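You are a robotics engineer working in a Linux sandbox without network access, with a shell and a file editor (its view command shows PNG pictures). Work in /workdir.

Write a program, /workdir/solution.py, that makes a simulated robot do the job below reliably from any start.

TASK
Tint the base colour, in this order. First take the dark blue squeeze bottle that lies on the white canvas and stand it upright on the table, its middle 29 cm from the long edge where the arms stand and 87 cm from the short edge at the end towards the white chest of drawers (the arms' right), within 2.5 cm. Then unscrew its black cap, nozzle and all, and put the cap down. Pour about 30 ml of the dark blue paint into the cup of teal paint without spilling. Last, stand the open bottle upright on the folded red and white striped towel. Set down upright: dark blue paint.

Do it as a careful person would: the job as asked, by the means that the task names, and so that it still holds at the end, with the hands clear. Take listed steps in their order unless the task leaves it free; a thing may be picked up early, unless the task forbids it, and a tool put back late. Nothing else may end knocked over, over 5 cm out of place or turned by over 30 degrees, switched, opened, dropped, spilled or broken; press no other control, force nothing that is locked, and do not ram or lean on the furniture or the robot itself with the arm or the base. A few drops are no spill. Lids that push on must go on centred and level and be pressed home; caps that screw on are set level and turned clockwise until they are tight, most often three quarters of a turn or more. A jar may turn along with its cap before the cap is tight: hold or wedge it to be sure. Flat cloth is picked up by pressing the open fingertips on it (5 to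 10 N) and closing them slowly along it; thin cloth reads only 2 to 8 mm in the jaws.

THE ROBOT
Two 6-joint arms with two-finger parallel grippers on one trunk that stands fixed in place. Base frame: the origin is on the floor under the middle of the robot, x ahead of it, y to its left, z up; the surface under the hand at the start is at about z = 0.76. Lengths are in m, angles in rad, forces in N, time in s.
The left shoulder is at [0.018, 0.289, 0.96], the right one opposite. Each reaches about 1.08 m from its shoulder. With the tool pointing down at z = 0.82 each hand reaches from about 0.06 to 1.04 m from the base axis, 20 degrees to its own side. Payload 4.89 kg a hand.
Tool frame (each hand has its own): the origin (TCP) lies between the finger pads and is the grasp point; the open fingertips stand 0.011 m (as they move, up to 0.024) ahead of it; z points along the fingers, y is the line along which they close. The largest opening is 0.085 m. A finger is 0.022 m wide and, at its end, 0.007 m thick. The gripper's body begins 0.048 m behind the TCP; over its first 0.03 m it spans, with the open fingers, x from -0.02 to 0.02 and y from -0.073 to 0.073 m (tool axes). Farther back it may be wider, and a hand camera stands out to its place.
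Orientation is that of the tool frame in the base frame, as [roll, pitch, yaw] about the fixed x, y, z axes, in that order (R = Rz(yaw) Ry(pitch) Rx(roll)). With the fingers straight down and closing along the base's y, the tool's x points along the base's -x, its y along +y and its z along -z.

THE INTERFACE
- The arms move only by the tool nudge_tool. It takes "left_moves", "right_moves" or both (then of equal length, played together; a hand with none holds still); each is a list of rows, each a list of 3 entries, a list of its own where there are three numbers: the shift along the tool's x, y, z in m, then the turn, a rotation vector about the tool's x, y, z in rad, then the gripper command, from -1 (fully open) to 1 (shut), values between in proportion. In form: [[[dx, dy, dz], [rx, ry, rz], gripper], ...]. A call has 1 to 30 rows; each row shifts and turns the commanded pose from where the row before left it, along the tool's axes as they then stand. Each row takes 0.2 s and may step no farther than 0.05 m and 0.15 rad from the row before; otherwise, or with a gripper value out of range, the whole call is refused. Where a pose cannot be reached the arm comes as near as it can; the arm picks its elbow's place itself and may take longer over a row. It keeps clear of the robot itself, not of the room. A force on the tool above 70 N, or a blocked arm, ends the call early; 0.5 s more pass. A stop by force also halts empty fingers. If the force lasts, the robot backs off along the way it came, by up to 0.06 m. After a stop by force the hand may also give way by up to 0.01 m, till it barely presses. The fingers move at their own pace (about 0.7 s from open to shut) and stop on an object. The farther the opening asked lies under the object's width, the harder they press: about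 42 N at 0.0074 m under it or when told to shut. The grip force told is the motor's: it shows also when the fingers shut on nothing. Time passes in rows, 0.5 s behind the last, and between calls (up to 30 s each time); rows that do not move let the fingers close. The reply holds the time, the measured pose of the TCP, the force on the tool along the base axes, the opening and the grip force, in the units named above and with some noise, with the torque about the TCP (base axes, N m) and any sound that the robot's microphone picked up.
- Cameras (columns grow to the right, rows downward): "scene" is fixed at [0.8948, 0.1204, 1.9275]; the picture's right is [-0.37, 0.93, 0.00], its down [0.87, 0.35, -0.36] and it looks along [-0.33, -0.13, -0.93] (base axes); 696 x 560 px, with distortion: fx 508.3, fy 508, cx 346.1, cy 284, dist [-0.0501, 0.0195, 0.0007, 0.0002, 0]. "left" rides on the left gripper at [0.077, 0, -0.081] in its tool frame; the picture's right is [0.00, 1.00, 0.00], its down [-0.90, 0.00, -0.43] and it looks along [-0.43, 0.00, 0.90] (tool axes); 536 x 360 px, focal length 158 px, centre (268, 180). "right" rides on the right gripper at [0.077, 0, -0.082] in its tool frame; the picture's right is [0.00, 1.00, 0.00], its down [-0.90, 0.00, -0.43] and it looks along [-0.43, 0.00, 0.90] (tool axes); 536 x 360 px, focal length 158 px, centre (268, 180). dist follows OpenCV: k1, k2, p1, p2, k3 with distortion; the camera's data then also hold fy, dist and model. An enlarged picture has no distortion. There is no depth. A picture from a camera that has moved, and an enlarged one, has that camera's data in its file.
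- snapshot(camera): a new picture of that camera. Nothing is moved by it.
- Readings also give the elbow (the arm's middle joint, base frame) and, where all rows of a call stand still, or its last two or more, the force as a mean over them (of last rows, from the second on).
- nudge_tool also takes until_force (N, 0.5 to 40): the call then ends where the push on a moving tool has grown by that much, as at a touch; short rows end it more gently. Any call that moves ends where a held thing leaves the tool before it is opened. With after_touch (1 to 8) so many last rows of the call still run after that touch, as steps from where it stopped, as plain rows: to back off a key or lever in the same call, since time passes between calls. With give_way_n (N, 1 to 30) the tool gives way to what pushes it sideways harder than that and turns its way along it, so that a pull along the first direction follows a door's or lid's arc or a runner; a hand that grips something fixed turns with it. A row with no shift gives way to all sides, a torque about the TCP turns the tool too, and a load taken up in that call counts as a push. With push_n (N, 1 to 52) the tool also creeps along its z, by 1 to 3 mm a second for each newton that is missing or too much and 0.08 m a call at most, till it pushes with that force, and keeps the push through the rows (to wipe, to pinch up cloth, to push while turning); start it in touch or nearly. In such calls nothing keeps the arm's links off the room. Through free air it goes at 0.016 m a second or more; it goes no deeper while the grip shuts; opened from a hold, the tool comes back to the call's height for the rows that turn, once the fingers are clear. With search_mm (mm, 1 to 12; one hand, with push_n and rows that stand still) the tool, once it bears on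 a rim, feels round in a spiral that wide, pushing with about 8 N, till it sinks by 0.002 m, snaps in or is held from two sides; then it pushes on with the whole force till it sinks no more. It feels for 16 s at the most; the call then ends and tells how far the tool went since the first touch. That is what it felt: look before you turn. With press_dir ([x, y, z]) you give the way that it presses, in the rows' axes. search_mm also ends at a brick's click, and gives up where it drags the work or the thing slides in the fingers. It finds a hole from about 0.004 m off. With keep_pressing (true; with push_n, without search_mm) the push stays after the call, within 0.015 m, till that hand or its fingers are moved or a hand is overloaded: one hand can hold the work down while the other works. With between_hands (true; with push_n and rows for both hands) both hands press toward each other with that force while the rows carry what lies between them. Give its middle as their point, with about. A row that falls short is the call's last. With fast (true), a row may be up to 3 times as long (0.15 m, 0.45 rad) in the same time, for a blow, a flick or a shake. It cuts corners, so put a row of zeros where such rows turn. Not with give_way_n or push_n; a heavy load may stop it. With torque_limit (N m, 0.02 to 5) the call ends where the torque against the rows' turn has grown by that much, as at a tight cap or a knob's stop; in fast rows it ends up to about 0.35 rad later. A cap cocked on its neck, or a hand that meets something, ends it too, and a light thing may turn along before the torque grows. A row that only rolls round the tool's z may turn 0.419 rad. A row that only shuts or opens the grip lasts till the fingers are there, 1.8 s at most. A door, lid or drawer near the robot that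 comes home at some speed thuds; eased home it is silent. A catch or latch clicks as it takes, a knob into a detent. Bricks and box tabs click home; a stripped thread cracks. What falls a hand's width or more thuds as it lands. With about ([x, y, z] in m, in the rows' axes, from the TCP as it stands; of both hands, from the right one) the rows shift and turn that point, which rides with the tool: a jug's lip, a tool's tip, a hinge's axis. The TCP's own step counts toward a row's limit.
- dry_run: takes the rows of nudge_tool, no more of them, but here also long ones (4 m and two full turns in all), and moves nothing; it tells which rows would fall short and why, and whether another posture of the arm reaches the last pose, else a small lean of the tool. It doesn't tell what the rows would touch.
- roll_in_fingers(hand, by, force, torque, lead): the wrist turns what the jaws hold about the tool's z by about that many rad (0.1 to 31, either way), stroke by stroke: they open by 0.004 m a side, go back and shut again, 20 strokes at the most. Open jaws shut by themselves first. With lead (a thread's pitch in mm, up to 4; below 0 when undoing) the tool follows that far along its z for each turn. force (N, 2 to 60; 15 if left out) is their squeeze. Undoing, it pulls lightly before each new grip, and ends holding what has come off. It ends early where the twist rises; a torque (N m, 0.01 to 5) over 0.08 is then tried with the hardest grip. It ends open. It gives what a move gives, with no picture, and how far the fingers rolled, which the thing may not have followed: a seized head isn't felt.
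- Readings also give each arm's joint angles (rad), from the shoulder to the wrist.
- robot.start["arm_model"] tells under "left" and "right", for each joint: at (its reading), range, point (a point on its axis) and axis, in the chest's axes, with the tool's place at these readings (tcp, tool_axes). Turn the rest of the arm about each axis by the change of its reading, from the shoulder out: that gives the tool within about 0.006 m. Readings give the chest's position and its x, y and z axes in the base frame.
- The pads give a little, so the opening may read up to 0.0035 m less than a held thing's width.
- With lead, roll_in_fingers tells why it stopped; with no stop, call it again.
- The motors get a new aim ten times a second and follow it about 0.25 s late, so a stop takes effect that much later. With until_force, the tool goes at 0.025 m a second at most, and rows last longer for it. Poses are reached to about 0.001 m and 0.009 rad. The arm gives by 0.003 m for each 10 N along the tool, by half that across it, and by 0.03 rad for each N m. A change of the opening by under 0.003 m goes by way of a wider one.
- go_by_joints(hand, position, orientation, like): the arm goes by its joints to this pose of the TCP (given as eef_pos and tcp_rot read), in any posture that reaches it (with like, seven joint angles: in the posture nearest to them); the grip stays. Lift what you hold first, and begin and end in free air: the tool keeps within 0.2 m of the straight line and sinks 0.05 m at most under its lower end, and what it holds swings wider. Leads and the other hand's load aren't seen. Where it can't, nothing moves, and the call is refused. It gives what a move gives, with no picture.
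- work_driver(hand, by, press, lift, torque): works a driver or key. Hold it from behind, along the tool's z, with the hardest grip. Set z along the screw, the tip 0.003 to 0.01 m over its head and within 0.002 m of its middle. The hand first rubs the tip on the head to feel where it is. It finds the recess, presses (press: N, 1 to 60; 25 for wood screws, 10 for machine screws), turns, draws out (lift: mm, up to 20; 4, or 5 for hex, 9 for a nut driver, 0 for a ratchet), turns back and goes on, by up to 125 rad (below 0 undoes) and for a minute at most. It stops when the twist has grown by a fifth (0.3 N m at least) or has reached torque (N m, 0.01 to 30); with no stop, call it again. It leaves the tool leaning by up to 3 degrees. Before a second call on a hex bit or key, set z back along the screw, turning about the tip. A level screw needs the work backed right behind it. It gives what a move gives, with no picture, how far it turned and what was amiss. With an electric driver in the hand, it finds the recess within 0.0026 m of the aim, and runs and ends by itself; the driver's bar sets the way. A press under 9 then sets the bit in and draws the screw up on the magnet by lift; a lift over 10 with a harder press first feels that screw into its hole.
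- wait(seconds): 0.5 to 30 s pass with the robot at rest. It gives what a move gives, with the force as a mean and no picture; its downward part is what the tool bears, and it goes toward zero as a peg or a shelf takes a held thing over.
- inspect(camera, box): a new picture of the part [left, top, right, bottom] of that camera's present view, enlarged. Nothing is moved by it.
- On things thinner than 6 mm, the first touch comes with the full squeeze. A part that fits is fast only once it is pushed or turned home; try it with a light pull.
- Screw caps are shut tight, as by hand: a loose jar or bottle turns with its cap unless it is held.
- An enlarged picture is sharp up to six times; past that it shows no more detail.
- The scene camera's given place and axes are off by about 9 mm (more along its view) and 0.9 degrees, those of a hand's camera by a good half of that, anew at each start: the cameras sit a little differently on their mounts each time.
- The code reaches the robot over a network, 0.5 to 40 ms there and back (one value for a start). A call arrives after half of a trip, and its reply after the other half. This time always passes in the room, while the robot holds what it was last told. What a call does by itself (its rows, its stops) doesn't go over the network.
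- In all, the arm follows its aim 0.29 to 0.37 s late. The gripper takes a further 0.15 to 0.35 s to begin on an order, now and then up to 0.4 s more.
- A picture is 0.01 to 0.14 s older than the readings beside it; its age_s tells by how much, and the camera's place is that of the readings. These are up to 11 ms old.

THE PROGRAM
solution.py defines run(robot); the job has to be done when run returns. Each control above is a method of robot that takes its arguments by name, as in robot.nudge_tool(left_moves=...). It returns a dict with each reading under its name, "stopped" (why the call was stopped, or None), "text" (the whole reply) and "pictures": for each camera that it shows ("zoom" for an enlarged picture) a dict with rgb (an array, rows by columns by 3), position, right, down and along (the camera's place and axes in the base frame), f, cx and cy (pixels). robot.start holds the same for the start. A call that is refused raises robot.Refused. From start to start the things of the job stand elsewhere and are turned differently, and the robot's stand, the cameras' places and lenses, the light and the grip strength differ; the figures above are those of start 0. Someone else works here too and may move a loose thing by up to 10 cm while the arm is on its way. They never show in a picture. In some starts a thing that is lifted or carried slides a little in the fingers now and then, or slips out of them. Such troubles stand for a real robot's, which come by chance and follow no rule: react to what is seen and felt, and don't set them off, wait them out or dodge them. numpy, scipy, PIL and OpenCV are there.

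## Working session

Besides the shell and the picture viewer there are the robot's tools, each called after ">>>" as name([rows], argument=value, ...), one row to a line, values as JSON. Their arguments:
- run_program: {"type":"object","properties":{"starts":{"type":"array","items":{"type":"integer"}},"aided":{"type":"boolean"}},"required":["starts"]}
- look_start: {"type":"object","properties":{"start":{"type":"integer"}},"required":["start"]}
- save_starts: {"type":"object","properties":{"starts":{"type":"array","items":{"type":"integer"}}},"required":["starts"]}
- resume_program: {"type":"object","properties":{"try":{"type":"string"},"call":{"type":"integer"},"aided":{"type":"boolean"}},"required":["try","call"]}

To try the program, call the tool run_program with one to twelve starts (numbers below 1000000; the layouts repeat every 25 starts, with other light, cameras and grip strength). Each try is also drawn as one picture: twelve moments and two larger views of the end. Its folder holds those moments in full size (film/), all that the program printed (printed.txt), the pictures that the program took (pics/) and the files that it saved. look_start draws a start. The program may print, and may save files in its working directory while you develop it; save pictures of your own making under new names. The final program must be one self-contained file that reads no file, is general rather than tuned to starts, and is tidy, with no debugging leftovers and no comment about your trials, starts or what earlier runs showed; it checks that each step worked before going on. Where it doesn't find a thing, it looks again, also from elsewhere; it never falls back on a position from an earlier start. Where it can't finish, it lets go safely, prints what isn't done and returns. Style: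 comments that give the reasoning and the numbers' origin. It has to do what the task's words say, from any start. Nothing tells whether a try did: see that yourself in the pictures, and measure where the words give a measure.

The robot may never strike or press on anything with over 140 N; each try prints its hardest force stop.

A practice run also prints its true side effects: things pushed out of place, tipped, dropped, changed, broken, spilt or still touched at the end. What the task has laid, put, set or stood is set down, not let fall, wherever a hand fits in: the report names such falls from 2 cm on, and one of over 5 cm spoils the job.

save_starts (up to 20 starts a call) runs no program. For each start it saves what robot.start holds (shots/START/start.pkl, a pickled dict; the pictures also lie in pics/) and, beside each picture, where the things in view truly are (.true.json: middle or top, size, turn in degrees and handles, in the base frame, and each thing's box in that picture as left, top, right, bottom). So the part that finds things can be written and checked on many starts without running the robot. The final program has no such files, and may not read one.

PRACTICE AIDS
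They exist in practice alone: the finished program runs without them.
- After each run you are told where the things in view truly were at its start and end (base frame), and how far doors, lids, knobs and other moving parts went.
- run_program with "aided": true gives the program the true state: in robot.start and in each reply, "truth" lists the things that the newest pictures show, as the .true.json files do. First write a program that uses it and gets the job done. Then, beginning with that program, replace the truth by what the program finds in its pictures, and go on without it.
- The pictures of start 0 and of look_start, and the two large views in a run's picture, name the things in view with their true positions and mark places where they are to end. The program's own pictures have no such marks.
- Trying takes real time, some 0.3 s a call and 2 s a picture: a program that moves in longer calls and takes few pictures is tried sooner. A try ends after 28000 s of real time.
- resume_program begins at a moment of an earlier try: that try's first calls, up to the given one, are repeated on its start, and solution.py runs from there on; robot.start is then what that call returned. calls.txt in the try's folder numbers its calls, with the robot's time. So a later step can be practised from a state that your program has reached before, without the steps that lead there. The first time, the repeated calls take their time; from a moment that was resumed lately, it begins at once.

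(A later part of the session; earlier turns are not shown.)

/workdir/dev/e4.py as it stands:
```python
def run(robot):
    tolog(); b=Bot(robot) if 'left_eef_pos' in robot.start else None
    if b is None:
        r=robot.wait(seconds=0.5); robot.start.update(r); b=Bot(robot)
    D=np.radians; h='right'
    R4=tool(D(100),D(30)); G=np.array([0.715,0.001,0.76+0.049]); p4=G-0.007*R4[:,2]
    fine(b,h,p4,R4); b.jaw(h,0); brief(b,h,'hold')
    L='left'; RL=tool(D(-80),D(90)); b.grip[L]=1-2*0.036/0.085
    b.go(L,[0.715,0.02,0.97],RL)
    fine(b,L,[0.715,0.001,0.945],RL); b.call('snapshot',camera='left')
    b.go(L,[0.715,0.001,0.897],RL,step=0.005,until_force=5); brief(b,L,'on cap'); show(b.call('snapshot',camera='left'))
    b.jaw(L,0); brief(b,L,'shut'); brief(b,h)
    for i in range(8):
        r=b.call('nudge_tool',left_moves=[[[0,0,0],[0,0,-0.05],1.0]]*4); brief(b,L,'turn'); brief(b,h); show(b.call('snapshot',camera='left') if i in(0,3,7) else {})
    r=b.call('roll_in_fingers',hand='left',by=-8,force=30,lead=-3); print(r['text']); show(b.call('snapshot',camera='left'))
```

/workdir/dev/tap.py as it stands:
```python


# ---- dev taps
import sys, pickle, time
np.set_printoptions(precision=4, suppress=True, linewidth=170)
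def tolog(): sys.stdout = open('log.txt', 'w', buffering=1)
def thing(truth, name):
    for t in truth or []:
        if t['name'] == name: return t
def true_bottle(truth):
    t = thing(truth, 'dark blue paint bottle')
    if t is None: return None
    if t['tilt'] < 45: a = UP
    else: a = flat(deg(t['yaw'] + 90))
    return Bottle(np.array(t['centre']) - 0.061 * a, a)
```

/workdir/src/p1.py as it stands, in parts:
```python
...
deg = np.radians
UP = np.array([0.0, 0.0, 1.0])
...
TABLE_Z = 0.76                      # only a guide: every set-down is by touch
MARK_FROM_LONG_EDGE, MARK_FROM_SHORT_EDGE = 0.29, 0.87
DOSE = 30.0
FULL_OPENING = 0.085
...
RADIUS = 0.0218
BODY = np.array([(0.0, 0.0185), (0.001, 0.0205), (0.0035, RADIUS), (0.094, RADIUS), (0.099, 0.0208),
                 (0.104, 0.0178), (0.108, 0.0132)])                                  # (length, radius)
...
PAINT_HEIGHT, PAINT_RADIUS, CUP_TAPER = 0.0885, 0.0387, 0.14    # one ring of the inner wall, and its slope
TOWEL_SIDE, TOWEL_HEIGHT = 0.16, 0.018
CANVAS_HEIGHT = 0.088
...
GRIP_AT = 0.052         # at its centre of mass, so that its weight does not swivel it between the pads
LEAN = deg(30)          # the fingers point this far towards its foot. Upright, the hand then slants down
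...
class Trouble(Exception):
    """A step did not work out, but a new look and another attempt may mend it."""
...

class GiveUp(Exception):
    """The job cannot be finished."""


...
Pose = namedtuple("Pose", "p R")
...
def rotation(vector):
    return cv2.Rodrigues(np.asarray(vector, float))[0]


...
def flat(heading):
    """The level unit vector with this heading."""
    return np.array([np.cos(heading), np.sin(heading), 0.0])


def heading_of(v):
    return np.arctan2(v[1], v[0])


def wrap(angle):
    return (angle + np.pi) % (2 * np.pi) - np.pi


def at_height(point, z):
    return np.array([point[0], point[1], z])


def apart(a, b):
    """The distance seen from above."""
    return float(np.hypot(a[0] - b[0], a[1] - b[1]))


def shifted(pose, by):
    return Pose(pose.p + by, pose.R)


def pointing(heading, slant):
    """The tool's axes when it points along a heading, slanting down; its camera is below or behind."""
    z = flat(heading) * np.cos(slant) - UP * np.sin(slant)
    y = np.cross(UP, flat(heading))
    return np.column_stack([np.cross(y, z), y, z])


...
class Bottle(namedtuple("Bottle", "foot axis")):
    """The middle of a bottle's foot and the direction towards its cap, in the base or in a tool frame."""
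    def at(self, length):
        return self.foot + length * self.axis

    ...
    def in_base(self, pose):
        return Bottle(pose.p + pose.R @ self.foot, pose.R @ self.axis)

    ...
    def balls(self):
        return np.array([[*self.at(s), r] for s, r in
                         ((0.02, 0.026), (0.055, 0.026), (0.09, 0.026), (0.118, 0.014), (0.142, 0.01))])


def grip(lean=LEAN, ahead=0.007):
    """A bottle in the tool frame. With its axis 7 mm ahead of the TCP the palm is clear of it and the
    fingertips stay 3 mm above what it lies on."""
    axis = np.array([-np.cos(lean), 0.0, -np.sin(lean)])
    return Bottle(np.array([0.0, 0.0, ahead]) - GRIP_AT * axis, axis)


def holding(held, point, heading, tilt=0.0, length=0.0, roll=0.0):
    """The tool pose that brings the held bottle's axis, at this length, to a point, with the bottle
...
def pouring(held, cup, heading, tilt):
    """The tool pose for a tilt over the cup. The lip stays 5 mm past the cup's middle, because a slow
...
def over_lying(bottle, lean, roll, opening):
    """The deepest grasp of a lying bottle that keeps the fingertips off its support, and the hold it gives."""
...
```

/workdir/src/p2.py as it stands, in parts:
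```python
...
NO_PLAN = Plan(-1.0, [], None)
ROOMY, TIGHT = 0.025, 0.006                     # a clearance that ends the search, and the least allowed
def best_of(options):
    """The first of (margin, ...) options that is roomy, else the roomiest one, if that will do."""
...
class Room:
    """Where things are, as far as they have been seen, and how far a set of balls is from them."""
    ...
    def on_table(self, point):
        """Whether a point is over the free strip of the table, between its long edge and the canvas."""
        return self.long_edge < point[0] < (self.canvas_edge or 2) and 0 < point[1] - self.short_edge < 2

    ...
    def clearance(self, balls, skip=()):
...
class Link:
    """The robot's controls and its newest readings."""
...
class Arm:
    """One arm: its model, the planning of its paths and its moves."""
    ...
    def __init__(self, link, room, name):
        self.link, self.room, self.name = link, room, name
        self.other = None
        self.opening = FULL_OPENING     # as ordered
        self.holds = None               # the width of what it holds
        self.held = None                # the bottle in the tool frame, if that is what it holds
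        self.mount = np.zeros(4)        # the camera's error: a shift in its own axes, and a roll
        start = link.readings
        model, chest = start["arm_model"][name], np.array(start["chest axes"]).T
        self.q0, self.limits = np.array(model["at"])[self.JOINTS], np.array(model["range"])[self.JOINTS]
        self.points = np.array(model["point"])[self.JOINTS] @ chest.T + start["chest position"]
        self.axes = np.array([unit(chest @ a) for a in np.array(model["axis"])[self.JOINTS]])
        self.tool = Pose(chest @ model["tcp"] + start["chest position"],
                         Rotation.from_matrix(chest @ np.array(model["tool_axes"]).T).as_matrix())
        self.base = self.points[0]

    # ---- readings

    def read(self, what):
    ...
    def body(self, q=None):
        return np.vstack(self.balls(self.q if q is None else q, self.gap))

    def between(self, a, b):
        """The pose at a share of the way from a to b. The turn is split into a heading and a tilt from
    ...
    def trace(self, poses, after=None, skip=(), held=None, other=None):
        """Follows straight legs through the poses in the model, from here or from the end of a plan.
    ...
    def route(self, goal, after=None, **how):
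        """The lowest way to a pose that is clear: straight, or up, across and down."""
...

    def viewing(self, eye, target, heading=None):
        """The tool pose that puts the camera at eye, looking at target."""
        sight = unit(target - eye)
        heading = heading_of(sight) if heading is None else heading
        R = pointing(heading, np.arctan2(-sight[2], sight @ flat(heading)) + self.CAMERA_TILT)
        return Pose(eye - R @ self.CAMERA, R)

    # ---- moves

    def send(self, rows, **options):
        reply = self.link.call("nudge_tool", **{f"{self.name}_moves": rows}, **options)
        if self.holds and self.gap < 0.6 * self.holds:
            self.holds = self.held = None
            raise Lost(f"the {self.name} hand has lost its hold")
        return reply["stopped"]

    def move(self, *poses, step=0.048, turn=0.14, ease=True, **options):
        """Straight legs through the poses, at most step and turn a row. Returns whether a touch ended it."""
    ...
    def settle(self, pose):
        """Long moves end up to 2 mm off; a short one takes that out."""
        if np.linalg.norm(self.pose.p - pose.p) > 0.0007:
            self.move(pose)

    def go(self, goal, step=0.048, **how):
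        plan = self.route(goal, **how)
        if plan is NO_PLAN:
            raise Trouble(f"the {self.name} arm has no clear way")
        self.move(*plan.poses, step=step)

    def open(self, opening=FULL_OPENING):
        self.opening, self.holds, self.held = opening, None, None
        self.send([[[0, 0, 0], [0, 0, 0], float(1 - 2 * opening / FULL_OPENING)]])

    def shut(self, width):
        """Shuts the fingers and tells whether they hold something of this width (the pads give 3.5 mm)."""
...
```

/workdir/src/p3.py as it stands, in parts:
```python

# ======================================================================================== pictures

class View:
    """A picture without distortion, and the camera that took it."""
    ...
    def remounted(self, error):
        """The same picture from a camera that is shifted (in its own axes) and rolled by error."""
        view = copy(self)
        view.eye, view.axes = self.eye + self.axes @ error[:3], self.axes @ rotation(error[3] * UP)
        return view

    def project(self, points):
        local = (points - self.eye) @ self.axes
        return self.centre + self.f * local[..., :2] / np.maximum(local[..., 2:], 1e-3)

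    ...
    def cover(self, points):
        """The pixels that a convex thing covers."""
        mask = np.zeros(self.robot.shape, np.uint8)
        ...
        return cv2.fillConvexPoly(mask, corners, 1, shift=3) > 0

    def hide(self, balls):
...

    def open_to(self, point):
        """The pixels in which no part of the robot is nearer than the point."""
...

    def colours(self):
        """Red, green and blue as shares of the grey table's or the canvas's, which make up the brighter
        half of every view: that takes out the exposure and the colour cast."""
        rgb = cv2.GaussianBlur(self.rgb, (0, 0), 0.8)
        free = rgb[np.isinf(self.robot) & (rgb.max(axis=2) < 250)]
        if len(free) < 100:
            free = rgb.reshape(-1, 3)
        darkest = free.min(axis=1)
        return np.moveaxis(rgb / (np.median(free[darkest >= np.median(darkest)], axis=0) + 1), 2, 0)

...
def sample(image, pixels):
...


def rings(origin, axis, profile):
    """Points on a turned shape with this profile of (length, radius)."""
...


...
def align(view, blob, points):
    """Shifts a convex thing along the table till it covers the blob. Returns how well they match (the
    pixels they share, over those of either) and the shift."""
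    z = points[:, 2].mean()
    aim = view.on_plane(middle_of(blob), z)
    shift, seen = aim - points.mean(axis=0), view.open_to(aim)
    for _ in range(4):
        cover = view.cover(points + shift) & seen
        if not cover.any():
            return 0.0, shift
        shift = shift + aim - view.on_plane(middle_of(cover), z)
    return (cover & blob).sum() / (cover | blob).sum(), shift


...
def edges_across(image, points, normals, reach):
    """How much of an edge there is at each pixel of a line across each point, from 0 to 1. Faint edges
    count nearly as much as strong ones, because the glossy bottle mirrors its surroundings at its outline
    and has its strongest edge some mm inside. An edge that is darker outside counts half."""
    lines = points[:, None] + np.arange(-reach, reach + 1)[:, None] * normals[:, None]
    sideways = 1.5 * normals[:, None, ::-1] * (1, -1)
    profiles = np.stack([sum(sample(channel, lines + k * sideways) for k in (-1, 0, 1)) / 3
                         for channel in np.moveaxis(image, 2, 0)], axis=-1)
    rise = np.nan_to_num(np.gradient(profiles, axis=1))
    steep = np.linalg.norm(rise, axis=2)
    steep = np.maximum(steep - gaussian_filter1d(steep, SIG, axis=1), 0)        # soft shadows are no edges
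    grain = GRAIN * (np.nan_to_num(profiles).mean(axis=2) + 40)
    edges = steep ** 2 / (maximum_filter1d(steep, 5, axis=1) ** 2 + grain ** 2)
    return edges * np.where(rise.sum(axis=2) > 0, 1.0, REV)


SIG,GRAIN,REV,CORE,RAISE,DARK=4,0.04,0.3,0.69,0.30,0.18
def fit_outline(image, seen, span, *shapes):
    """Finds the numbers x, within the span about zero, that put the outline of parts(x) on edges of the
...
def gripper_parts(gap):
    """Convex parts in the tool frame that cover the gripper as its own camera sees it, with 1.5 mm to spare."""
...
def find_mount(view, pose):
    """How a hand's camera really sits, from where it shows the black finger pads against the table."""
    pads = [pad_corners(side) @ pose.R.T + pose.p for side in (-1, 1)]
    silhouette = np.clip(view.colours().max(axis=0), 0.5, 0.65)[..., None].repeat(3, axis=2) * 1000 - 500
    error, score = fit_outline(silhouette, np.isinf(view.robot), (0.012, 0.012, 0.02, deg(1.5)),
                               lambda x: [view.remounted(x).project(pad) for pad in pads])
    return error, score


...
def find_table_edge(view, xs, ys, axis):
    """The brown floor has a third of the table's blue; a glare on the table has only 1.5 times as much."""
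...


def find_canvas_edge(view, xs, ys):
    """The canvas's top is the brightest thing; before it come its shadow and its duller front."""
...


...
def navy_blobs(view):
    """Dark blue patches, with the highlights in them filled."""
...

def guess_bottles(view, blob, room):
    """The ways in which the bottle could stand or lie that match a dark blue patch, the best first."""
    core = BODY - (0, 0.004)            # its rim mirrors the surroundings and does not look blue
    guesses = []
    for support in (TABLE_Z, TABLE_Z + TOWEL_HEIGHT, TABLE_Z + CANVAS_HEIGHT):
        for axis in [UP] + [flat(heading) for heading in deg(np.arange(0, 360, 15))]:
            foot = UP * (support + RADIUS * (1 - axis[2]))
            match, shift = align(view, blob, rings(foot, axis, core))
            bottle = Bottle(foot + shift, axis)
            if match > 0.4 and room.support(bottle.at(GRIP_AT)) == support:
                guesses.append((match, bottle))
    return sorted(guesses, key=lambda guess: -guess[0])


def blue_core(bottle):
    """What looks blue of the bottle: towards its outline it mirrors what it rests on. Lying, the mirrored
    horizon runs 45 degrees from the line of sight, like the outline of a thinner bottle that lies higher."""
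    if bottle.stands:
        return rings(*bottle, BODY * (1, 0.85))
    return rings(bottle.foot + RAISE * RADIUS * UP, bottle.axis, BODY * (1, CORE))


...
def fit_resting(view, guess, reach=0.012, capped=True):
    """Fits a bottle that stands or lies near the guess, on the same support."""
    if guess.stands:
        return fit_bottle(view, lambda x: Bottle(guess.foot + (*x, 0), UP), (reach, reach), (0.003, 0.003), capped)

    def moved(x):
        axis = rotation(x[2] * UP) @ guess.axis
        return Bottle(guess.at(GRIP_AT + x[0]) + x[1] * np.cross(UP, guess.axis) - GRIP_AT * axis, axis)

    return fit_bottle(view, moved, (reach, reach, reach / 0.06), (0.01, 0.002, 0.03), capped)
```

```bash
cd /workdir && python3 - <<'E'
s=open('/workdir/src/p3.py').read()
s=s.replace("SIG,GRAIN,REV,CORE,RAISE,DARK=4,0.04,0.3,0.69,0.30,0.18\n","")
s=s.replace("steep, SIG,","steep, 4,").replace("GRAIN *","0.04 *").replace("1.0, REV)","1.0, 0.3)").replace("RAISE * RADIUS","0.3 * RADIUS").replace("(1, CORE)","(1, 0.69)").replace("< DARK","< 0.18")
s=s.replace("An edge that is darker outside counts half.","An edge that is darker outside counts less.")
s=s.replace('''    core = BODY - (0, 0.004)            # its rim mirrors the surroundings and does not look blue
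''','').replace("match, shift = align(view, blob, rings(foot, axis, core))","match, shift = align(view, blob, blue_core(Bottle(foot, axis)))")
s=s.replace("    return error, score\n","    return error if score > 0.2 else None\n")
s=s.replace("    for _ in range(4):\n        cover","    for _ in range(6):\n        cover")
s=s.replace("(reach, reach, reach / 0.06), (0.01, 0.002, 0.03)","(1.5 * reach, reach, reach / 0.06), (0.01, 0.002, 0.03)")
s+='''

def crowded_side(view, bottle):
    """The side (1 for its left, -1 for its right, or 0) on which a coloured thing lies so close to a lying
    bottle that a finger would not fit in between."""
    colours = view.colours()
    coloured = np.ptp(colours, axis=0) > 0.3 * colours.max(axis=0) + 0.04
    shares = []
    for side in (-1, 1):
        points = np.array([bottle.at(length) + side * out * np.cross(UP, bottle.axis)
                           for length in np.linspace(0.02, 0.085, 14) for out in np.linspace(0.032, 0.048, 5)])
        shares.append(np.nan_to_num(sample(coloured, view.project(points))).mean())
    return 0 if max(shares) < 0.15 else (-1, 1)[int(np.argmax(shares))]


def paint_ring(surface, rise, angles):
    """The paint's edge on the cup's wall when it is this much above the middle of its present surface."""
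    outward = np.stack([np.cos(angles), np.sin(angles), 0 * angles], axis=-1)
    return surface + rise * UP + (PAINT_RADIUS + CUP_TAPER * (surface[2] + rise - TABLE_Z - PAINT_HEIGHT)) * outward


def fit_surface(view, cup):
    """The middle of the teal paint's surface in a close view from the side, or None."""
    red, green, _ = view.colours()
    guess, angles = at_height(cup, TABLE_Z + PAINT_HEIGHT), np.linspace(0, 2 * np.pi, 60, endpoint=False)

    def paint(x):
        return [view.project(np.vstack([paint_ring(guess + x, rise, angles) for rise in (0, -0.03)]))]

    not_teal = 100 - 500 * np.clip(green - red - 0.08, 0, 0.2)
    x, score = fit_outline(np.dstack([not_teal] * 3), view.open_to(guess), (0.025, 0.025, 0.008), paint)
    return guess + x if score > 0.15 else None


def paint_edge(view, surface):
    """How far above the surface the paint's far edge is, at 81 places along the wall; NaN where it is not
    clear. Both paints have next to no red, while the table shows through the wall above them."""
    angles = heading_of(surface - view.eye) + np.linspace(-1.0, 1.0, 81)
    rises = np.arange(-0.004, 0.017, 0.0001)
    pixels = view.project(np.array([paint_ring(surface, rise, angles) for rise in rises]))
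    edge = np.full(len(angles), np.nan)
    for k, red in enumerate(sample(cv2.GaussianBlur(view.rgb[..., 0], (0, 0), 0.6), pixels).T):
        paint, wall = np.median(red[:20]), np.median(red[-40:])
        half = (paint + wall) / 2
        clear = np.flatnonzero(np.convolve(red > half, np.ones(30), "valid") == 30)     # 3 mm of bare wall
        if wall > 1.5 * paint + 20 and len(clear) and clear[0] > 0:
            edge[k] = np.interp(half, red[clear[0] - 1:clear[0] + 1], rises[clear[0] - 1:clear[0] + 1])
    return edge


def volume_between(surface, before, now):
    """The ml by which the paint has grown between two readings of its edge, or None."""
    rises = (now - before)[np.isfinite(now - before)]
    if len(rises) < 20:
        return None
    rise = np.median(rises)
    radius = apart(paint_ring(surface, rise / 2, np.zeros(1))[0], surface)
    return float(1e6 * np.pi * radius ** 2 * rise)
'''
open('/workdir/src/p3.py','w').write(s)

s=open('/workdir/src/p2.py').read()
s=s.replace('''        self.base = self.points[0]
''','''        self.base = self.points[0]
        self.side = np.sign(self.base[1])               # 1 for the left arm, -1 for the right one
        self.first_pose, self.first_view = self.pose, View(start["pictures"][name])
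''')
a=s.index("    def viewing("); b=s.index("    # ---- moves")
s=s[:a]+'''    def viewing(self, target, distance, heading, elevation):
        """The tool pose from which the camera sees a point 7 degrees off its axis, away from the fingers."""
        R = pointing(heading, elevation + self.CAMERA_TILT - deg(7))
        eye = target + distance * (UP * np.sin(elevation) - flat(heading) * np.cos(elevation))
        return Pose(eye - R @ self.CAMERA, R)

    def pixels(self, points):
        """Where points are in the camera's present picture."""
        in_tool = (points - self.pose.p) @ self.pose.R
        return self.first_view.remounted(self.mount).project(in_tool @ self.first_pose.R.T + self.first_pose.p)

'''+s[b:]
open('/workdir/src/p2.py','w').write(s)
s=open('/workdir/src/p1.py').read()
s=s.replace('''def pointing(''','''def backed(pose, by):
    """The pose drawn back along the fingers."""
    return shifted(pose, -by * pose.R[:, 2])


def fanned(first, step, count):
    """Angles to try: the first, then ever farther to either side of it."""
    return [first + step * k * sign for k in range(count + 1) for sign in ((-1, 1) if k else (1,))]


def pointing(''')
open('/workdir/src/p1.py','w').write(s)
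E
cat > src/p4.py <<'E'


# ======================================================================================== the job

class Job:
    HOVER = 0.025           # the last stretch of a set-down is felt, in case the thing has slid down
    STAND_OFF = 0.05        # the last look before a grasp is from so far back
    CAP_WIDTH = 0.024
    CAP_GRIP = 0.137        # TCP above the bottle's foot: the pads' ends are on the cap, short of the shoulder
    CAP_HANG = 0.026        # the cap's lower rim is then so far under the TCP

    def __init__(self, robot):
        self.link, self.room = Link(robot), Room()
        self.left, self.right = (Arm(self.link, self.room, name) for name in ("left", "right"))
        self.left.other, self.right.other = self.right, self.left
        self.sizes = {name: np.array(picture["rgb"].shape[1::-1]) for name, picture in robot.start["pictures"].items()}
        self.capped = True
        self.crowded = 0        # the side on which the lying bottle has a neighbour
        self.poured = 0.0

    # ---- looking

    def look(self, arm=None, points=None):
        """A picture by an arm's camera, enlarged round the points if there are any, or by the scene camera.
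        It is always taken by inspect, whose pictures have no distortion."""
        name = arm.name if arm else "scene"
        size = self.sizes[name]
        middle, half = size / 2, size / 2
        if points is not None:
            pixels = arm.pixels(points)
            low, high = pixels.min(axis=0) - 8, pixels.max(axis=0) + 8
            half = half * np.clip(((high - low) / size).max(), 1 / 6, 1)
            middle = np.clip((low + high) / 2, half, size - half)
        box = np.r_[middle - half, middle + half].round().astype(int).tolist()
        view = View(self.link.call("inspect", camera=name, box=box)["pictures"]["zoom"])
        if arm:
            view = view.remounted(arm.mount)
        for each in (self.left, self.right):
            if each is not arm:
                view.hide(each.body())
        if arm:
            for part in gripper_parts(arm.gap):
                view.robot[view.cover(part @ arm.pose.R.T + arm.pose.p)] = 0
        return view

    def look_past_bottle(self, arm=None):
        """A whole picture in which the bottle counts as hiding what is behind it."""
        view = self.look(arm)
        for bottle in [self.room.bottle] + [a.held and a.held.in_base(a.pose) for a in (self.left, self.right)]:
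            if bottle is not None:
                view.robot[view.cover(rings(*bottle, BODY + (0, 0.004)))] = 0
        return view

    def overlook(self, arm, place, distance=0.36, headings=None, elevations=(75, 55, 42), other=None):
        """Brings an empty hand's camera to where it sees a place, as steeply as the arm can."""
        if arm.opening < FULL_OPENING:
            arm.open()
        if headings is None:
            headings = fanned(0.0, deg(35), 2)
        plan = best_of(arm.route(arm.viewing(place, distance, heading, deg(elevation)), other=other)
                       for elevation in elevations for heading in headings)
        if plan is None:
            raise Trouble(f"the {arm.name} hand cannot get a view")
        arm.move(*plan.poses)

    def park(self, arm):
        """Takes an empty hand to its own side, high up, from where its camera sees the free strip."""
        place = self.room.mark + (-0.12, 0.12 * arm.side, 0)
        pose = arm.viewing(place, 0.55, -arm.side * deg(75), deg(52))
        if np.linalg.norm(arm.pose.p - pose.p) > 0.03:
            self.overlook(arm, place, 0.55, fanned(-arm.side * deg(75), deg(25), 2), (52, 65))

    def calibrate(self, arm):
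        """Finds how the camera sits, with the fingers seen against the bright table."""
        arm.open()
        for x in (0.47, 0.53, 0.41):
            R = pointing(0.0, np.pi / 2 + arm.CAMERA_TILT)          # the camera looks straight down
            arm.go(Pose(np.array([x, 0.28 * arm.side, TABLE_Z + 0.42]) - R @ arm.CAMERA, R))
            picture = self.link.call("inspect", camera=arm.name, box=[158, 156, 378, 304])["pictures"]["zoom"]
            mount = find_mount(View(picture), arm.pose)
            if mount is not None:
                arm.mount = mount
                return
        raise GiveUp(f"the {arm.name} camera does not show its fingers")

    def survey(self):
        """Finds the table's edges, and from them the mark; then the canvas, the cup and the towel."""
        room, arm = self.room, self.right

        def found(what, places, find):
            for place in places:
                self.overlook(arm, np.array([*place, TABLE_Z]), 0.43, elevations=(88, 70, 55, 45))
                result = find(self.look(arm), *place)
                if result is not None:
                    return result
            raise GiveUp(f"{what} is not to be seen")

        self.calibrate(self.left)
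        self.calibrate(self.right)
        room.long_edge = found("the table's long edge", [(0.42, -0.3), (0.5, -0.1), (0.35, -0.5)],
                               lambda view, x, y: find_table_edge(view, x + np.arange(-0.22, 0.2, 0.002),
                                                                  y + np.arange(-0.2, 0.2, 0.01), 0))
        room.short_edge = found("the table's short edge", [(room.long_edge + 0.14, y) for y in (-0.68, -0.55, -0.78)],
                                lambda view, x, y: find_table_edge(view, x + np.arange(-0.12, 0.06, 0.01),
                                                                   y + np.arange(-0.4, 0.1, 0.002), 1))
        room.mark = np.array([room.long_edge + MARK_FROM_LONG_EDGE, room.short_edge + MARK_FROM_SHORT_EDGE, TABLE_Z])
        self.locate("cup", self.right)
        self.locate("towel", self.left)
        self.park(self.left)
        room.canvas_edge = found("the canvas", [room.mark[:2] + (0.2, y) for y in (-0.05, -0.2, 0.1)],
                                 lambda view, x, y: find_canvas_edge(view, x + np.arange(-0.2, 0.1, 0.002),
                                                                     y + np.arange(-0.3, 0.3, 0.01)))

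    def glance(self, name, arm=None):
        """Looks for the cup or the towel without moving, and tells whether it is in view."""
        found = {"cup": find_cup, "towel": find_towel}[name](self.look_past_bottle(arm), self.room)
        known = getattr(self.room, name)
        if found is not None and (known is None or apart(known, found[1]) > (0.015 if arm else 0.04)):
            setattr(self.room, name, found[1])      # smaller differences are within a distant view's error
        return found is not None

    def locate(self, name, arm):
        """Looks for the cup or the towel from above: where a glance shows it, or else all along the table."""
        room = self.room
        self.glance(name, arm) or self.glance(name)
        sweep = [room.mark + (-0.1, y * arm.side, 0) for y in (0.3, 0.0, 0.55, -0.25)]
        for place in [getattr(room, name)] * (getattr(room, name) is not None) + sweep:
            self.overlook(arm, place, 0.42, elevations=(85, 65, 50))
            found = {"cup": find_cup, "towel": find_towel}[name](self.look_past_bottle(arm), room)
            if found is not None:
                return setattr(room, name, found[1])
        raise GiveUp(f"the {name} is not to be seen")

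    def refresh(self, watcher):
        """Someone may have moved the cup or the towel since they were seen."""
        for name in ("cup", "towel")[self.poured > 0:]:
            self.glance(name, watcher) or self.glance(name)

    def confirm(self, arm, guesses, reach=0.012):
        """The first of the guesses that an enlarged picture bears out, corrected by it; or None."""
        around = np.vstack([rings(*guess, [(-0.015, 0.045), (0.145, 0.03)]) for guess in guesses])
        view = self.look(arm, around)
        for guess in guesses:
            bottle, core, cap = fit_resting(view, guess, reach, self.capped)
            if core > 0.65 and (cap > 0.3 or not self.capped):
                on_canvas = bottle.foot[2] > TABLE_Z + CANVAS_HEIGHT - 0.01
                self.crowded = crowded_side(view, bottle) if on_canvas and not bottle.stands else 0
                self.room.bottle = bottle
                return bottle
        return None

    def find_bottle(self, arm):
        """Looks from here, then where it was last, where the scene camera has it, and all over the table."""
        room = self.room

        def places():
            if room.bottle is not None:
                yield room.bottle.at(GRIP_AT)
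            view = self.look()
            for blob in navy_blobs(view):
                for _, guess in guess_bottles(view, blob, room)[:1]:
                    yield guess.at(GRIP_AT)
            for y in (0.0, -0.3, 0.3):
                for x in (0.2, -0.1):
                    yield room.mark + (x, y, 0.05)

        def spot():
            view = self.look(arm)
            for blob in navy_blobs(view):
                guesses = [guess for _, guess in guess_bottles(view, blob, room)]
                lying, standing = ([g for g in guesses if g.stands == stands] for stands in (False, True))
                both_ways = [g for first in lying[:1] for g in (first, Bottle(first.at(0.1), -first.axis))]
                guesses = standing[:1] + both_ways if guesses and guesses[0].stands else both_ways + standing[:1]
                if guesses and self.confirm(arm, guesses):
                    return True
            return False

        if arm.pose.p[2] > TABLE_Z + 0.2 and spot():
            return
        for place in places():
            try:
                self.overlook(arm, place)
            except Trouble:
                continue
            if spot():
                return
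        raise GiveUp("the bottle is not to be seen")

    # ---- handling the bottle

    def grasps(self, arm):
        """(margin, way there, grasp, hold, opening) for the bottle as last seen, the most useful first."""
        bottle = self.room.bottle
        if bottle.stands:
            ways = [(holding(grip(), bottle.foot, heading), grip(), 0.064)
                    for heading in fanned(-arm.side * np.pi / 2, deg(15), 6)]
        else:
            # Beside a neighbour there is no room for a finger, so the hand rolls 30 degrees away from it:
            # one finger then ends in the groove between the two, the other just above the canvas.
            opening = 0.051 if self.crowded else 0.058
            ways = [(*over_lying(bottle, lean, self.crowded * deg(30), opening), opening)
                    for lean in ((0.0, deg(-15)) if self.crowded else (LEAN, 0.0, deg(-20), deg(-40)))]
        for pose, held, opening in ways:
            arm.opening, was = opening, arm.opening
            way = arm.route(backed(pose, self.STAND_OFF), skip=("row",))
            whole = way if way is NO_PLAN else arm.trace([pose], way, skip=("row", "bottle", "fingers"))
            arm.opening = was
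            yield whole.margin, way, pose, held, opening

    def take(self, arm):
        """Grasps the bottle, after a last look from close by in case it was moved meanwhile."""
        option = next((o for o in self.grasps(arm) if o[0] >= TIGHT), None) if not self.room.bottle.stands \
            else best_of(self.grasps(arm))
        if option is None:
            raise OutOfReach(f"the {arm.name} hand cannot get at the bottle")
        _, way, pose, held, opening = option
        arm.opening = opening
        arm.move(*way.poses)
        before, crowded = self.room.bottle, self.crowded
        bottle = self.confirm(arm, [before], 0.008)
        self.crowded = crowded
        if bottle is None:
            raise Trouble("the bottle is no longer where it was")
        turn = rotation(0 * UP if bottle.stands else wrap(heading_of(bottle.axis) - heading_of(before.axis)) * UP)
        pose = Pose(bottle.foot + turn @ (pose.p - before.foot), turn @ pose.R)
        arm.move(backed(pose, 0.03))
        arm.settle(backed(pose, 0.03))
        arm.move(pose, step=0.005, ease=False, until_force=4)
        if np.linalg.norm(arm.pose.p - pose.p) > 0.004:
            raise Trouble("a finger met something on its way round the bottle")
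        self.shut_on_bottle(arm, held)

    def shut_on_bottle(self, arm, held):
        if not arm.shut(2 * RADIUS):
            raise Trouble("the fingers missed the bottle")
        arm.held, self.room.bottle = held, None

    def check_hold(self, arm):
        self.look(arm, rings(*arm.held.in_base(arm.pose), [(-0.02, 0.035), (0.07, 0.035)]))

    def lower(self, arm, pose):
        """Lowers what the hand holds till it bears on its support, which should be at about this pose."""
        for _ in range(3):
            z = arm.pose.p[2]
            if not arm.move(shifted(pose, -0.015 * UP), step=0.002, ease=False, until_force=2.5):
                raise Trouble("nothing bore the load where it was to be put down")
            if arm.pose.p[2] - pose.p[2] < 0.005 or z - arm.pose.p[2] < 0.002:      # an early touch is tried again
                return

    def let_go(self, arm, opening):
        bottle = arm.held.in_base(arm.pose)
        arm.open(opening)
        support = self.room.support(bottle.at(GRIP_AT)) or TABLE_Z
        if bottle.stands:
            self.room.bottle = Bottle(at_height(bottle.foot, support), UP)
        else:
            self.room.bottle = Bottle(at_height(bottle.foot, support + RADIUS), flat(heading_of(bottle.axis)))
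        self.crowded = 0

    def standing_plans(self, arm, foot, held, after=None):
        """(margin, way to just above it, heading) for standing the bottle somewhere and drawing back."""
        for heading in fanned(-arm.side * np.pi / 2, deg(15), 6):
            pose = holding(held, foot, heading)
            way = arm.route(shifted(pose, self.HOVER * UP), after, held=held, skip=("bottle",))
            if way is not NO_PLAN:
                yield arm.trace([pose, backed(pose, 0.07)], way, skip=("bottle", "fingers")).margin, way, heading

    def regrip(self, arm):
        """Lays the bottle on a free patch of the table and takes it again so that it can be stood up."""
        room, held = self.room, arm.held

        def plans():
            for dx, dy in ((-0.06, 0.0), (-0.12, 0.0), (-0.06, 0.08), (-0.06, -0.08), (-0.16, 0.06), (-0.16, -0.06)):
                for heading in fanned(-arm.side * deg(40), deg(25), 2):
                    middle = room.mark + (dx, dy, RADIUS)
                    bottle = Bottle(middle - GRIP_AT * flat(heading), flat(heading))
                    if room.clearance(bottle.balls() + (0, 0, 0.02, 0.02)) < TIGHT or (
                            min(apart(bottle.at(s), room.towel) for s in (0, 0.075, 0.15)) < 0.14):
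                        continue
                    pose = holding(held, middle, heading, np.pi / 2, GRIP_AT)
                    way = arm.route(shifted(pose, self.HOVER * UP), skip=("row",))
                    if way is not NO_PLAN:
                        again = over_lying(bottle, LEAN, 0.0, 0.058)[0]
                        yield arm.trace([pose, backed(again, self.STAND_OFF), again], way,
                                        skip=("fingers",)).margin, way, pose

        option = best_of(plans())
        if option is None:
            raise Trouble("there is no free patch to lay the bottle on")
        _, way, pose = option
        arm.move(*way.poses, step=0.03)
        self.check_hold(arm)
        self.lower(arm, pose)
        self.let_go(arm, 0.058)
        arm.move(backed(arm.pose, self.STAND_OFF))
        self.take(arm)

    def stand(self, arm, foot, check=None):
        """Stands the held bottle at a place, lets go and draws back. check tells whether the place holds."""
        option = best_of(self.standing_plans(arm, foot, arm.held))
        if option is None:
            raise OutOfReach(f"the {arm.name} hand cannot stand the bottle there")
        _, way, heading = option
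        arm.move(*way.poses, step=0.03, turn=0.12)
        self.check_hold(arm)
        if check and not check():
            raise Trouble("the place for the bottle has moved")
        pose = holding(arm.held, foot, heading)
        arm.move(shifted(pose, self.HOVER * UP))
        self.lower(arm, pose)
        self.let_go(arm, 0.066)
        arm.move(backed(arm.pose, 0.07), step=0.02)
        if self.confirm(arm, [self.room.bottle]) is None:
            raise Trouble("the bottle does not stand where it was put")

    def lift(self, arm):
        """Lifts the bottle off what it rests on; from beside a neighbour, slantwise away from it."""
        bottle = arm.held.in_base(arm.pose)
        support = self.room.support(bottle.at(GRIP_AT)) or TABLE_Z
        rise = support + (0.03 if bottle.stands else 0.03 + RADIUS) - bottle.foot[2]
        if rise > 0:
            arm.move(shifted(arm.pose, rise * UP - self.crowded * 0.02 * np.cross(UP, bottle.axis)), step=0.012)
        self.crowded = 0

    def in_hand(self, arm):
        """Gets the bottle into this hand, held so that it can stand, from wherever it is."""
        if arm.held is None:
            self.park(arm.other)
            if self.room.bottle is None:
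                self.find_bottle(arm)
            self.refresh(arm.other)
            self.take(arm)
        for _ in range(2):
            if abs(np.arcsin(-arm.held.axis[2]) - LEAN) < deg(12):
                return
            self.lift(arm)
            self.check_hold(arm)
            self.regrip(arm)
        raise Trouble("the bottle cannot be taken so that it would stand")

    # ---- the steps

    def stand_on_mark(self):
        arm, room = self.right, self.room
        for _ in range(3):
            self.in_hand(arm)
            self.lift(arm)
            self.stand(arm, room.mark)
            if apart(room.bottle.foot, room.mark) < 0.01:
                return
        raise Trouble("the bottle does not end on the mark")

    def unscrew(self):
        holder, arm = self.right, self.left
        self.in_hand(holder)
        top = holder.held.in_base(holder.pose).at(self.CAP_GRIP)
        # The two hands are meant to be close, so only the holder's arm counts as being in the way.
        others = holder.body()[:-len(holder.HAND) - 6]
        arm.opening = 0.038
        option = best_of((way.margin, way, pose) for heading in fanned(deg(-60), deg(30), 3)
                         for pose in [Pose(top, pointing(heading, np.pi / 2))]
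                         for way in [arm.route(shifted(pose, 0.1 * UP))])
        if option is None:
            raise Trouble("the left hand cannot get above the cap")
        _, way, pose = option
        arm.move(*way.poses, shifted(pose, 0.045 * UP))
        arm.settle(shifted(pose, 0.045 * UP))
        self.look(arm, rings(top, UP, [(-0.14, 0.03), (0.02, 0.03)]))
        arm.move(pose, step=0.005, ease=False, until_force=4)
        if abs(arm.pose.p[2] - top[2]) > 0.004 or not arm.shut(self.CAP_WIDTH):
            raise Trouble("the fingers missed the cap")
        # The first 0.8 rad, with the full grip, break the cap loose; the thread's pitch is about 3 mm.
        arm.send([[[0, 0, -0.00005], [0, 0, -0.1], 1.0]] * 8)
        for _ in range(3):
            self.link.call("roll_in_fingers", hand=arm.name, by=-8, force=30, lead=-3)
            arm.holds = None
            if abs(arm.gap - self.CAP_WIDTH) < 0.004 and arm.shut(self.CAP_WIDTH):
                if not arm.move(shifted(arm.pose, 0.012 * UP), step=0.003, ease=False, until_force=6):
                    self.capped = False
                    arm.move(shifted(arm.pose, 0.025 * UP))
                    return
        raise Trouble("the cap does not come off")

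    def put_cap_down(self):
        arm, room = self.left, self.room
        others = self.right.body()

        def plans():
            for distance in (0.13, 0.18, 0.24):
                for angle in deg([75, 105, 135, 165, 195]):
                    place = room.mark + distance * flat(angle)
                    if (apart(place, room.towel) < 0.16 or apart(place, room.cup) < 0.14
                            or not room.long_edge + 0.08 < place[0] < room.canvas_edge - 0.07):
                        continue
                    for heading in fanned(heading_of(arm.pose.R[:, 1]) - np.pi / 2, deg(60), 3):
                        pose = Pose(place + self.CAP_HANG * UP, pointing(heading, np.pi / 2))
                        across = arm.trace([Pose(at_height(place, arm.pose.p[2]), arm.pose.R)], skip=("other",))
                        if across is not NO_PLAN:
                            way = arm.route(shifted(pose, self.HOVER * UP), across, other=others)
                            yield way.margin, way, pose

        option = best_of(plans())
        if option is None:
            raise Trouble("there is no free patch for the cap")
        _, way, pose = option
        arm.move(*way.poses, step=0.035)
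        self.lower(arm, pose)
        arm.open(0.045)
        room.cap = at_height(arm.pose.p, TABLE_Z)
        arm.move(shifted(arm.pose, 0.12 * UP), step=0.03)
        self.look(arm, rings(room.cap, UP, [(0, 0.05), (0.05, 0.05)]))

    def pouring_plans(self):
        """(margin, way to above the cup, heading, the other hand's pose, the balls that the pour sweeps)."""
        arm, watcher, room = self.right, self.left, self.room
        surface = room.cup + PAINT_HEIGHT * UP
        for heading in fanned(np.pi / 2, deg(20), 5):
            way = whole = arm.route(pouring(arm.held, room.cup, heading, 0.0))
            swept = []
            for tilt in deg([0, 25, 50, 75, 100]):
                if whole is not NO_PLAN:
                    whole = arm.trace([pouring(arm.held, room.cup, heading, tilt)], whole, skip=("fingers",))
                    swept.append(None if whole is NO_PLAN else arm.body(whole.q))
            if whole is NO_PLAN:
                continue
            # From 31 degrees up and from the front, the paint's far edge shows under the bottle's neck. It
            # needs the bright table behind it.
            for sight in fanned(heading + np.pi, deg(22), 3):
                if room.on_table(room.cup + 0.2 * flat(sight) - (0.04, 0, 0)):
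                    watch = watcher.route(watcher.viewing(surface, 0.28, sight, deg(31)), other=np.vstack(swept))
                    yield min(whole.margin, watch.margin), way, heading, watch

    def pour(self):
        arm, watcher, room = self.right, self.left, self.room
        self.in_hand(arm)
        self.park(watcher)
        self.refresh(watcher)
        self.lift(arm)
        option = best_of(self.pouring_plans())
        if option is None:
            raise Trouble("there is no clear way to pour")
        _, way, heading, watch = option
        arm.move(*way.poses, step=0.03, turn=0.1)
        watcher.move(*watch.poses)
        self.check_hold(arm)

        planned = room.cup
        if not self.glance("cup", watcher) or apart(room.cup, planned) > 0.03:
            raise Trouble("the cup is no longer where it was")
        surface = fit_surface(self.look(watcher, rings(room.cup, UP, [(0.07, 0.055), (0.11, 0.055)])), room.cup)
        if surface is None:
            raise Trouble("the paint in the cup is not to be made out")
        room.cup = at_height(surface, TABLE_Z)
        gauge = rings(surface, UP, [(0.0, 0.045), (0.02, 0.045)])
        self.dose(arm, heading, lambda: paint_edge(self.look(watcher, gauge), surface), surface)

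    def dose(self, arm, heading, read_edge, surface):
        """Tilts the bottle till the level in the cup has risen by the dose, and brings it upright again."""
        def tilt_to(*tilts, **how):
            arm.move(*(pouring(arm.held, self.room.cup, heading, deg(tilt)) for tilt in tilts), ease=False, **how)

        tilt_to(0, 15, 30, 42, 52, step=0.012, turn=0.09)
        before = read_edge()
        if np.isfinite(before).sum() < 30:
            tilt_to(42, 30, 15, 0, step=0.012, turn=0.09)
            raise Trouble("the paint's level cannot be read")

        def read():
            volume = volume_between(surface, before, read_edge())
            return None if volume is None else volume + earlier

        earlier, tilt = self.poured, 74.0
        for _ in range(3):
            tilt_to(62, tilt, step=0.012, turn=0.09)
            history = [(self.link.readings["t"], self.poured)]
            for _ in range(60):
                volume = read()
                if volume is None:
                    break
                history.append((self.link.readings["t"], volume))
                (then, was), now = history[-min(3, len(history))], history[-1][0]
                rate = max(0.0, (volume - was) / max(now - then, 0.7))
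                missing = DOSE - 2.5 - volume - 0.8 * rate
                if missing <= 0 or tilt >= 100:
                    break
                if rate < 1.0 + 0.25 * missing:
                    tilt += 2.5 if volume < 2 else float(np.clip(missing / 10, 0.5, 1.5))
                tilt_to(tilt)
            tilt_to(62, 52, step=0.02, turn=0.14)
            self.link.call("wait", seconds=1.0)
            volume = read()
            self.poured = history[-1][1] + 2.5 if volume is None else volume
            if self.poured > DOSE - 4 or volume is None:
                break
        tilt_to(42, 30, 15, 0, step=0.015, turn=0.12)
        if abs(self.poured - DOSE) > 6:
            print(f"About {self.poured:.0f} ml went into the cup instead of {DOSE:.0f}.")

    def stand_on_towel(self):
        arm, room = self.right, self.room
        self.in_hand(arm)
        self.overlook(arm.other, room.towel + (0, 0.03, 0), 0.45, fanned(deg(-70), deg(25), 2), (52, 40))
        self.refresh(arm.other)
        self.lift(arm)
        planned = room.towel

        def still_there():
            self.refresh(arm.other)
            return apart(room.towel, planned) < 0.025

        self.stand(arm, room.towel + TOWEL_HEIGHT * UP, still_there)
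        arm.move(shifted(arm.pose, 0.15 * UP))

    # ---- the whole

    def recover(self):
        """After a trouble an empty hand draws back and up, and the bottle has to be found anew."""
        for arm in (self.left, self.right):
            if arm.holds is None and arm.pose.p[2] < TABLE_Z + 0.2:
                arm.open(max(arm.opening, min(arm.gap + 0.014, FULL_OPENING)))
                back = backed(arm.pose, 0.04)
                arm.move(back, Pose(at_height(back.p, max(back.p[2], TABLE_Z + 0.24)), back.R), step=0.03)
        self.room.bottle = None

    def attempt(self, step):
        for _ in range(5):
            try:
                return step()
            except Trouble as trouble:
                print(f"{trouble}; trying again.".capitalize())
                self.recover()
        raise GiveUp("it went wrong five times")

    def do(self):
        steps = [(self.survey, "find the things"), (self.stand_on_mark, "stand the bottle on the mark"),
                 (self.unscrew, "unscrew the cap"), (self.put_cap_down, "put the cap down"),
                 (self.pour, "pour the paint"), (self.stand_on_towel, "stand the bottle on the towel")]
        while steps:
            try:
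                self.attempt(steps[0][0])
            except (GiveUp, Trouble) as reason:
                print(f"Stopped, because {reason}. Not done: {', '.join(name for _, name in steps)}.")
                return
            steps.pop(0)
        print(f"Done; about {self.poured:.0f} ml were poured.")


def run(robot):
    Job(robot).do()
E
python3 - <<'E'
s=open('/workdir/src/p1.py').read()
s=s.replace('''class GiveUp''','''class OutOfReach(Trouble):
    """This hand has no clear way to where it is needed."""


class GiveUp''')
open('/workdir/src/p1.py','w').write(s)
E
cat > dev/wrap.py <<'E'


# ---- dev wrapper
import traceback, os
def mm(a): return np.round(np.asarray(a, float) * 1000, 1)
class DevLink(Link):
    n = 0; truth = None; where = ''
    def call(self, control, **k):
        r = Link.call(self, control, **k); self.n += 1
        if r.get('truth') is not None and control == 'inspect': self.truth = r['truth']
        if r.get('stopped'): print('     stop#%d' % self.n, control, r['stopped'][:150])
        if 'heard' in r.get('text', '') or 'sound' in r.get('text', ''):
            print('     sound#%d' % self.n, [l for l in r['text'].split('\n') if 'sound' in l or 'heard' in l])
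        return r
def traced(name):
    f = getattr(Job, name)
    def g(self, *a, **k):
        print('%6.1f #%d %s' % (self.link.readings['t'], self.link.n, name), *[x.name for x in a if isinstance(x, Arm)], *[x for x in a if isinstance(x, str)]); t = time.time(); c = time.process_time()
        r = f(self, *a, **k)
        if name in ('survey','stand_on_mark','unscrew','put_cap_down','pour','stand_on_towel'): print('       done', name, 'real %.0f cpu %.1f' % (time.time() - t, time.process_time() - c))
        return r
    setattr(Job, name, g)
for n in ('survey','stand_on_mark','unscrew','put_cap_down','pour','stand_on_towel','take','regrip','stand','find_bottle','recover','locate','dose'): traced(n)
_look = Job.look
def look(self, arm=None, points=None):
    v = _look(self, arm, points); who = [f.name for f in traceback.extract_stack()[:-1] if f.name not in ('g', 'look_past_bottle', '<lambda>')][-2:]
    if KEEP:
        w = copy(v); w.rgb = cv2.imencode('.png', v.rgb.astype(np.uint8))[1]; w.robot = cv2.imencode('.png', np.clip(v.robot * 1000, 0, 65535).astype(np.uint16))[1]
        pickle.dump(dict(view=w.__dict__, who=who, arm=arm and arm.name, truth=self.link.truth, room=dict(self.room.__dict__, bottle=self.room.bottle and tuple(self.room.bottle)), capped=self.capped,
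                         read={k: x for k, x in self.link.readings.items() if k not in ('pictures', 'arm_model')}, held={a.name: a.held and tuple(a.held) for a in (self.left, self.right)}), open('v%03d.pkl' % self.link.n, 'wb'))
    if who[-1] == 'check_hold' and AIDED:
        t = thing(self.link.truth, 'dark blue paint bottle')
        if t:
            b = arm.held.in_base(arm.pose); print('       hold#%d: true-believed in tool' % self.link.n, mm(arm.pose.R.T @ (np.array(t['centre']) - b.at(0.061))), 'tilt', t['tilt'], round(np.degrees(b.tilt), 1), 'gap', arm.gap)
    return v
Job.look = look
_confirm = Job.confirm
def confirm(self, arm, guesses, reach=0.012):
    b = _confirm(self, arm, guesses, reach); t = thing(self.link.truth, 'dark blue paint bottle')
    print('       confirm#%d' % self.link.n, b and (b.at(.061).round(4), 'up' if b.stands else round(np.degrees(heading_of(b.axis)), 1), self.crowded), FITS, 'err', t and b and mm(b.at(.061) - t['centre']), t and (t['centre'], t['yaw'] + 90, t['tilt'])); FITS.clear()
    return b
Job.confirm = confirm
FITS = []; _fit = fit_resting
def fit_resting(*a, **k):
    r = _fit(*a, **k); FITS.append((round(float(r[1]), 2), round(float(r[2]), 2))); return r
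_glance = Job.glance
def glance(self, name, arm=None):
    was = getattr(self.room, name); r = _glance(self, name, arm); now = getattr(self.room, name); t = thing(self.link.truth, {'cup': 'paint cup', 'towel': 'folded tea towel'}[name])
    if not r or was is not now or (t and apart(now, t['centre']) > 0.015): print('       glance#%d' % self.link.n, name, arm and arm.name, r, now, 'err', t and now is not None and mm(now - t['centre'])[:2])
    return r
Job.glance = glance
_vol = volume_between
def volume_between(s, b, n):
    v = _vol(s, b, n); a = JOB.right; print('       level#%d t %.1f tilt %.1f' % (JOB.link.n, JOB.link.readings['t'], np.degrees(a.held.in_base(a.pose).tilt)), v and round(v, 1), np.isfinite(n - b).sum()); return v
_fs = fit_surface
def fit_surface(v, cup):
    s = _fs(v, cup); t = thing(JOB.link.truth, 'paint cup'); print('       surface', s, t and s is not None and mm(s - t['centre'])[:2]); return s
if DRY:
    def dose(self, arm, heading, read_edge, surface):
        f = lambda *ts: arm.move(*(pouring(arm.held, self.room.cup, heading, deg(t)) for t in ts), ease=False, step=0.015, turn=0.12)
        f(0, 15, 30); e = read_edge(); print('       dry heading', np.degrees(heading), np.isfinite(e).sum(), np.nanmedian(e) * 1000, np.nanstd(e) * 1000); f(15, 0)
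    Job.dose = dose
def run(robot):
    global JOB, AIDED, Link
    tolog(); AIDED = 'truth' in robot.start
    JOB = Job(robot); JOB.link.__class__ = DevLink
    try: JOB.do()
    except Exception: traceback.print_exc(file=sys.stdout); raise
    r = JOB.room; m = thing(robot.start.get('truth'), 'table middle')
    print('mark', r.mark, m and r.mark is not None and mm(r.mark[:2] - np.array(m['top'][:2]) + (0.04, 0.05)), 't', JOB.link.readings['t'])
E
cat > dev/mk.sh <<'E'
#!/bin/bash
# mk.sh dry|wet|final
cd /workdir
if [ "$1" = final ]; then cat src/p1.py src/p2.py src/p3.py src/p4.py > solution.py
else (cat src/p1.py src/p2.py src/p3.py src/p4.py dev/tap.py; echo "KEEP=True; DRY=$([ $1 = dry ] && echo True || echo False)"; cat dev/wrap.py $2) > solution.py; fi
python3 -c "import solution" && rm -rf __pycache__
E
chmod +x dev/mk.sh; dev/mk.sh dry; python3 -m pyflakes solution.py 2>&1 | head
```

```text
python3.13: No module named pyflakes
```

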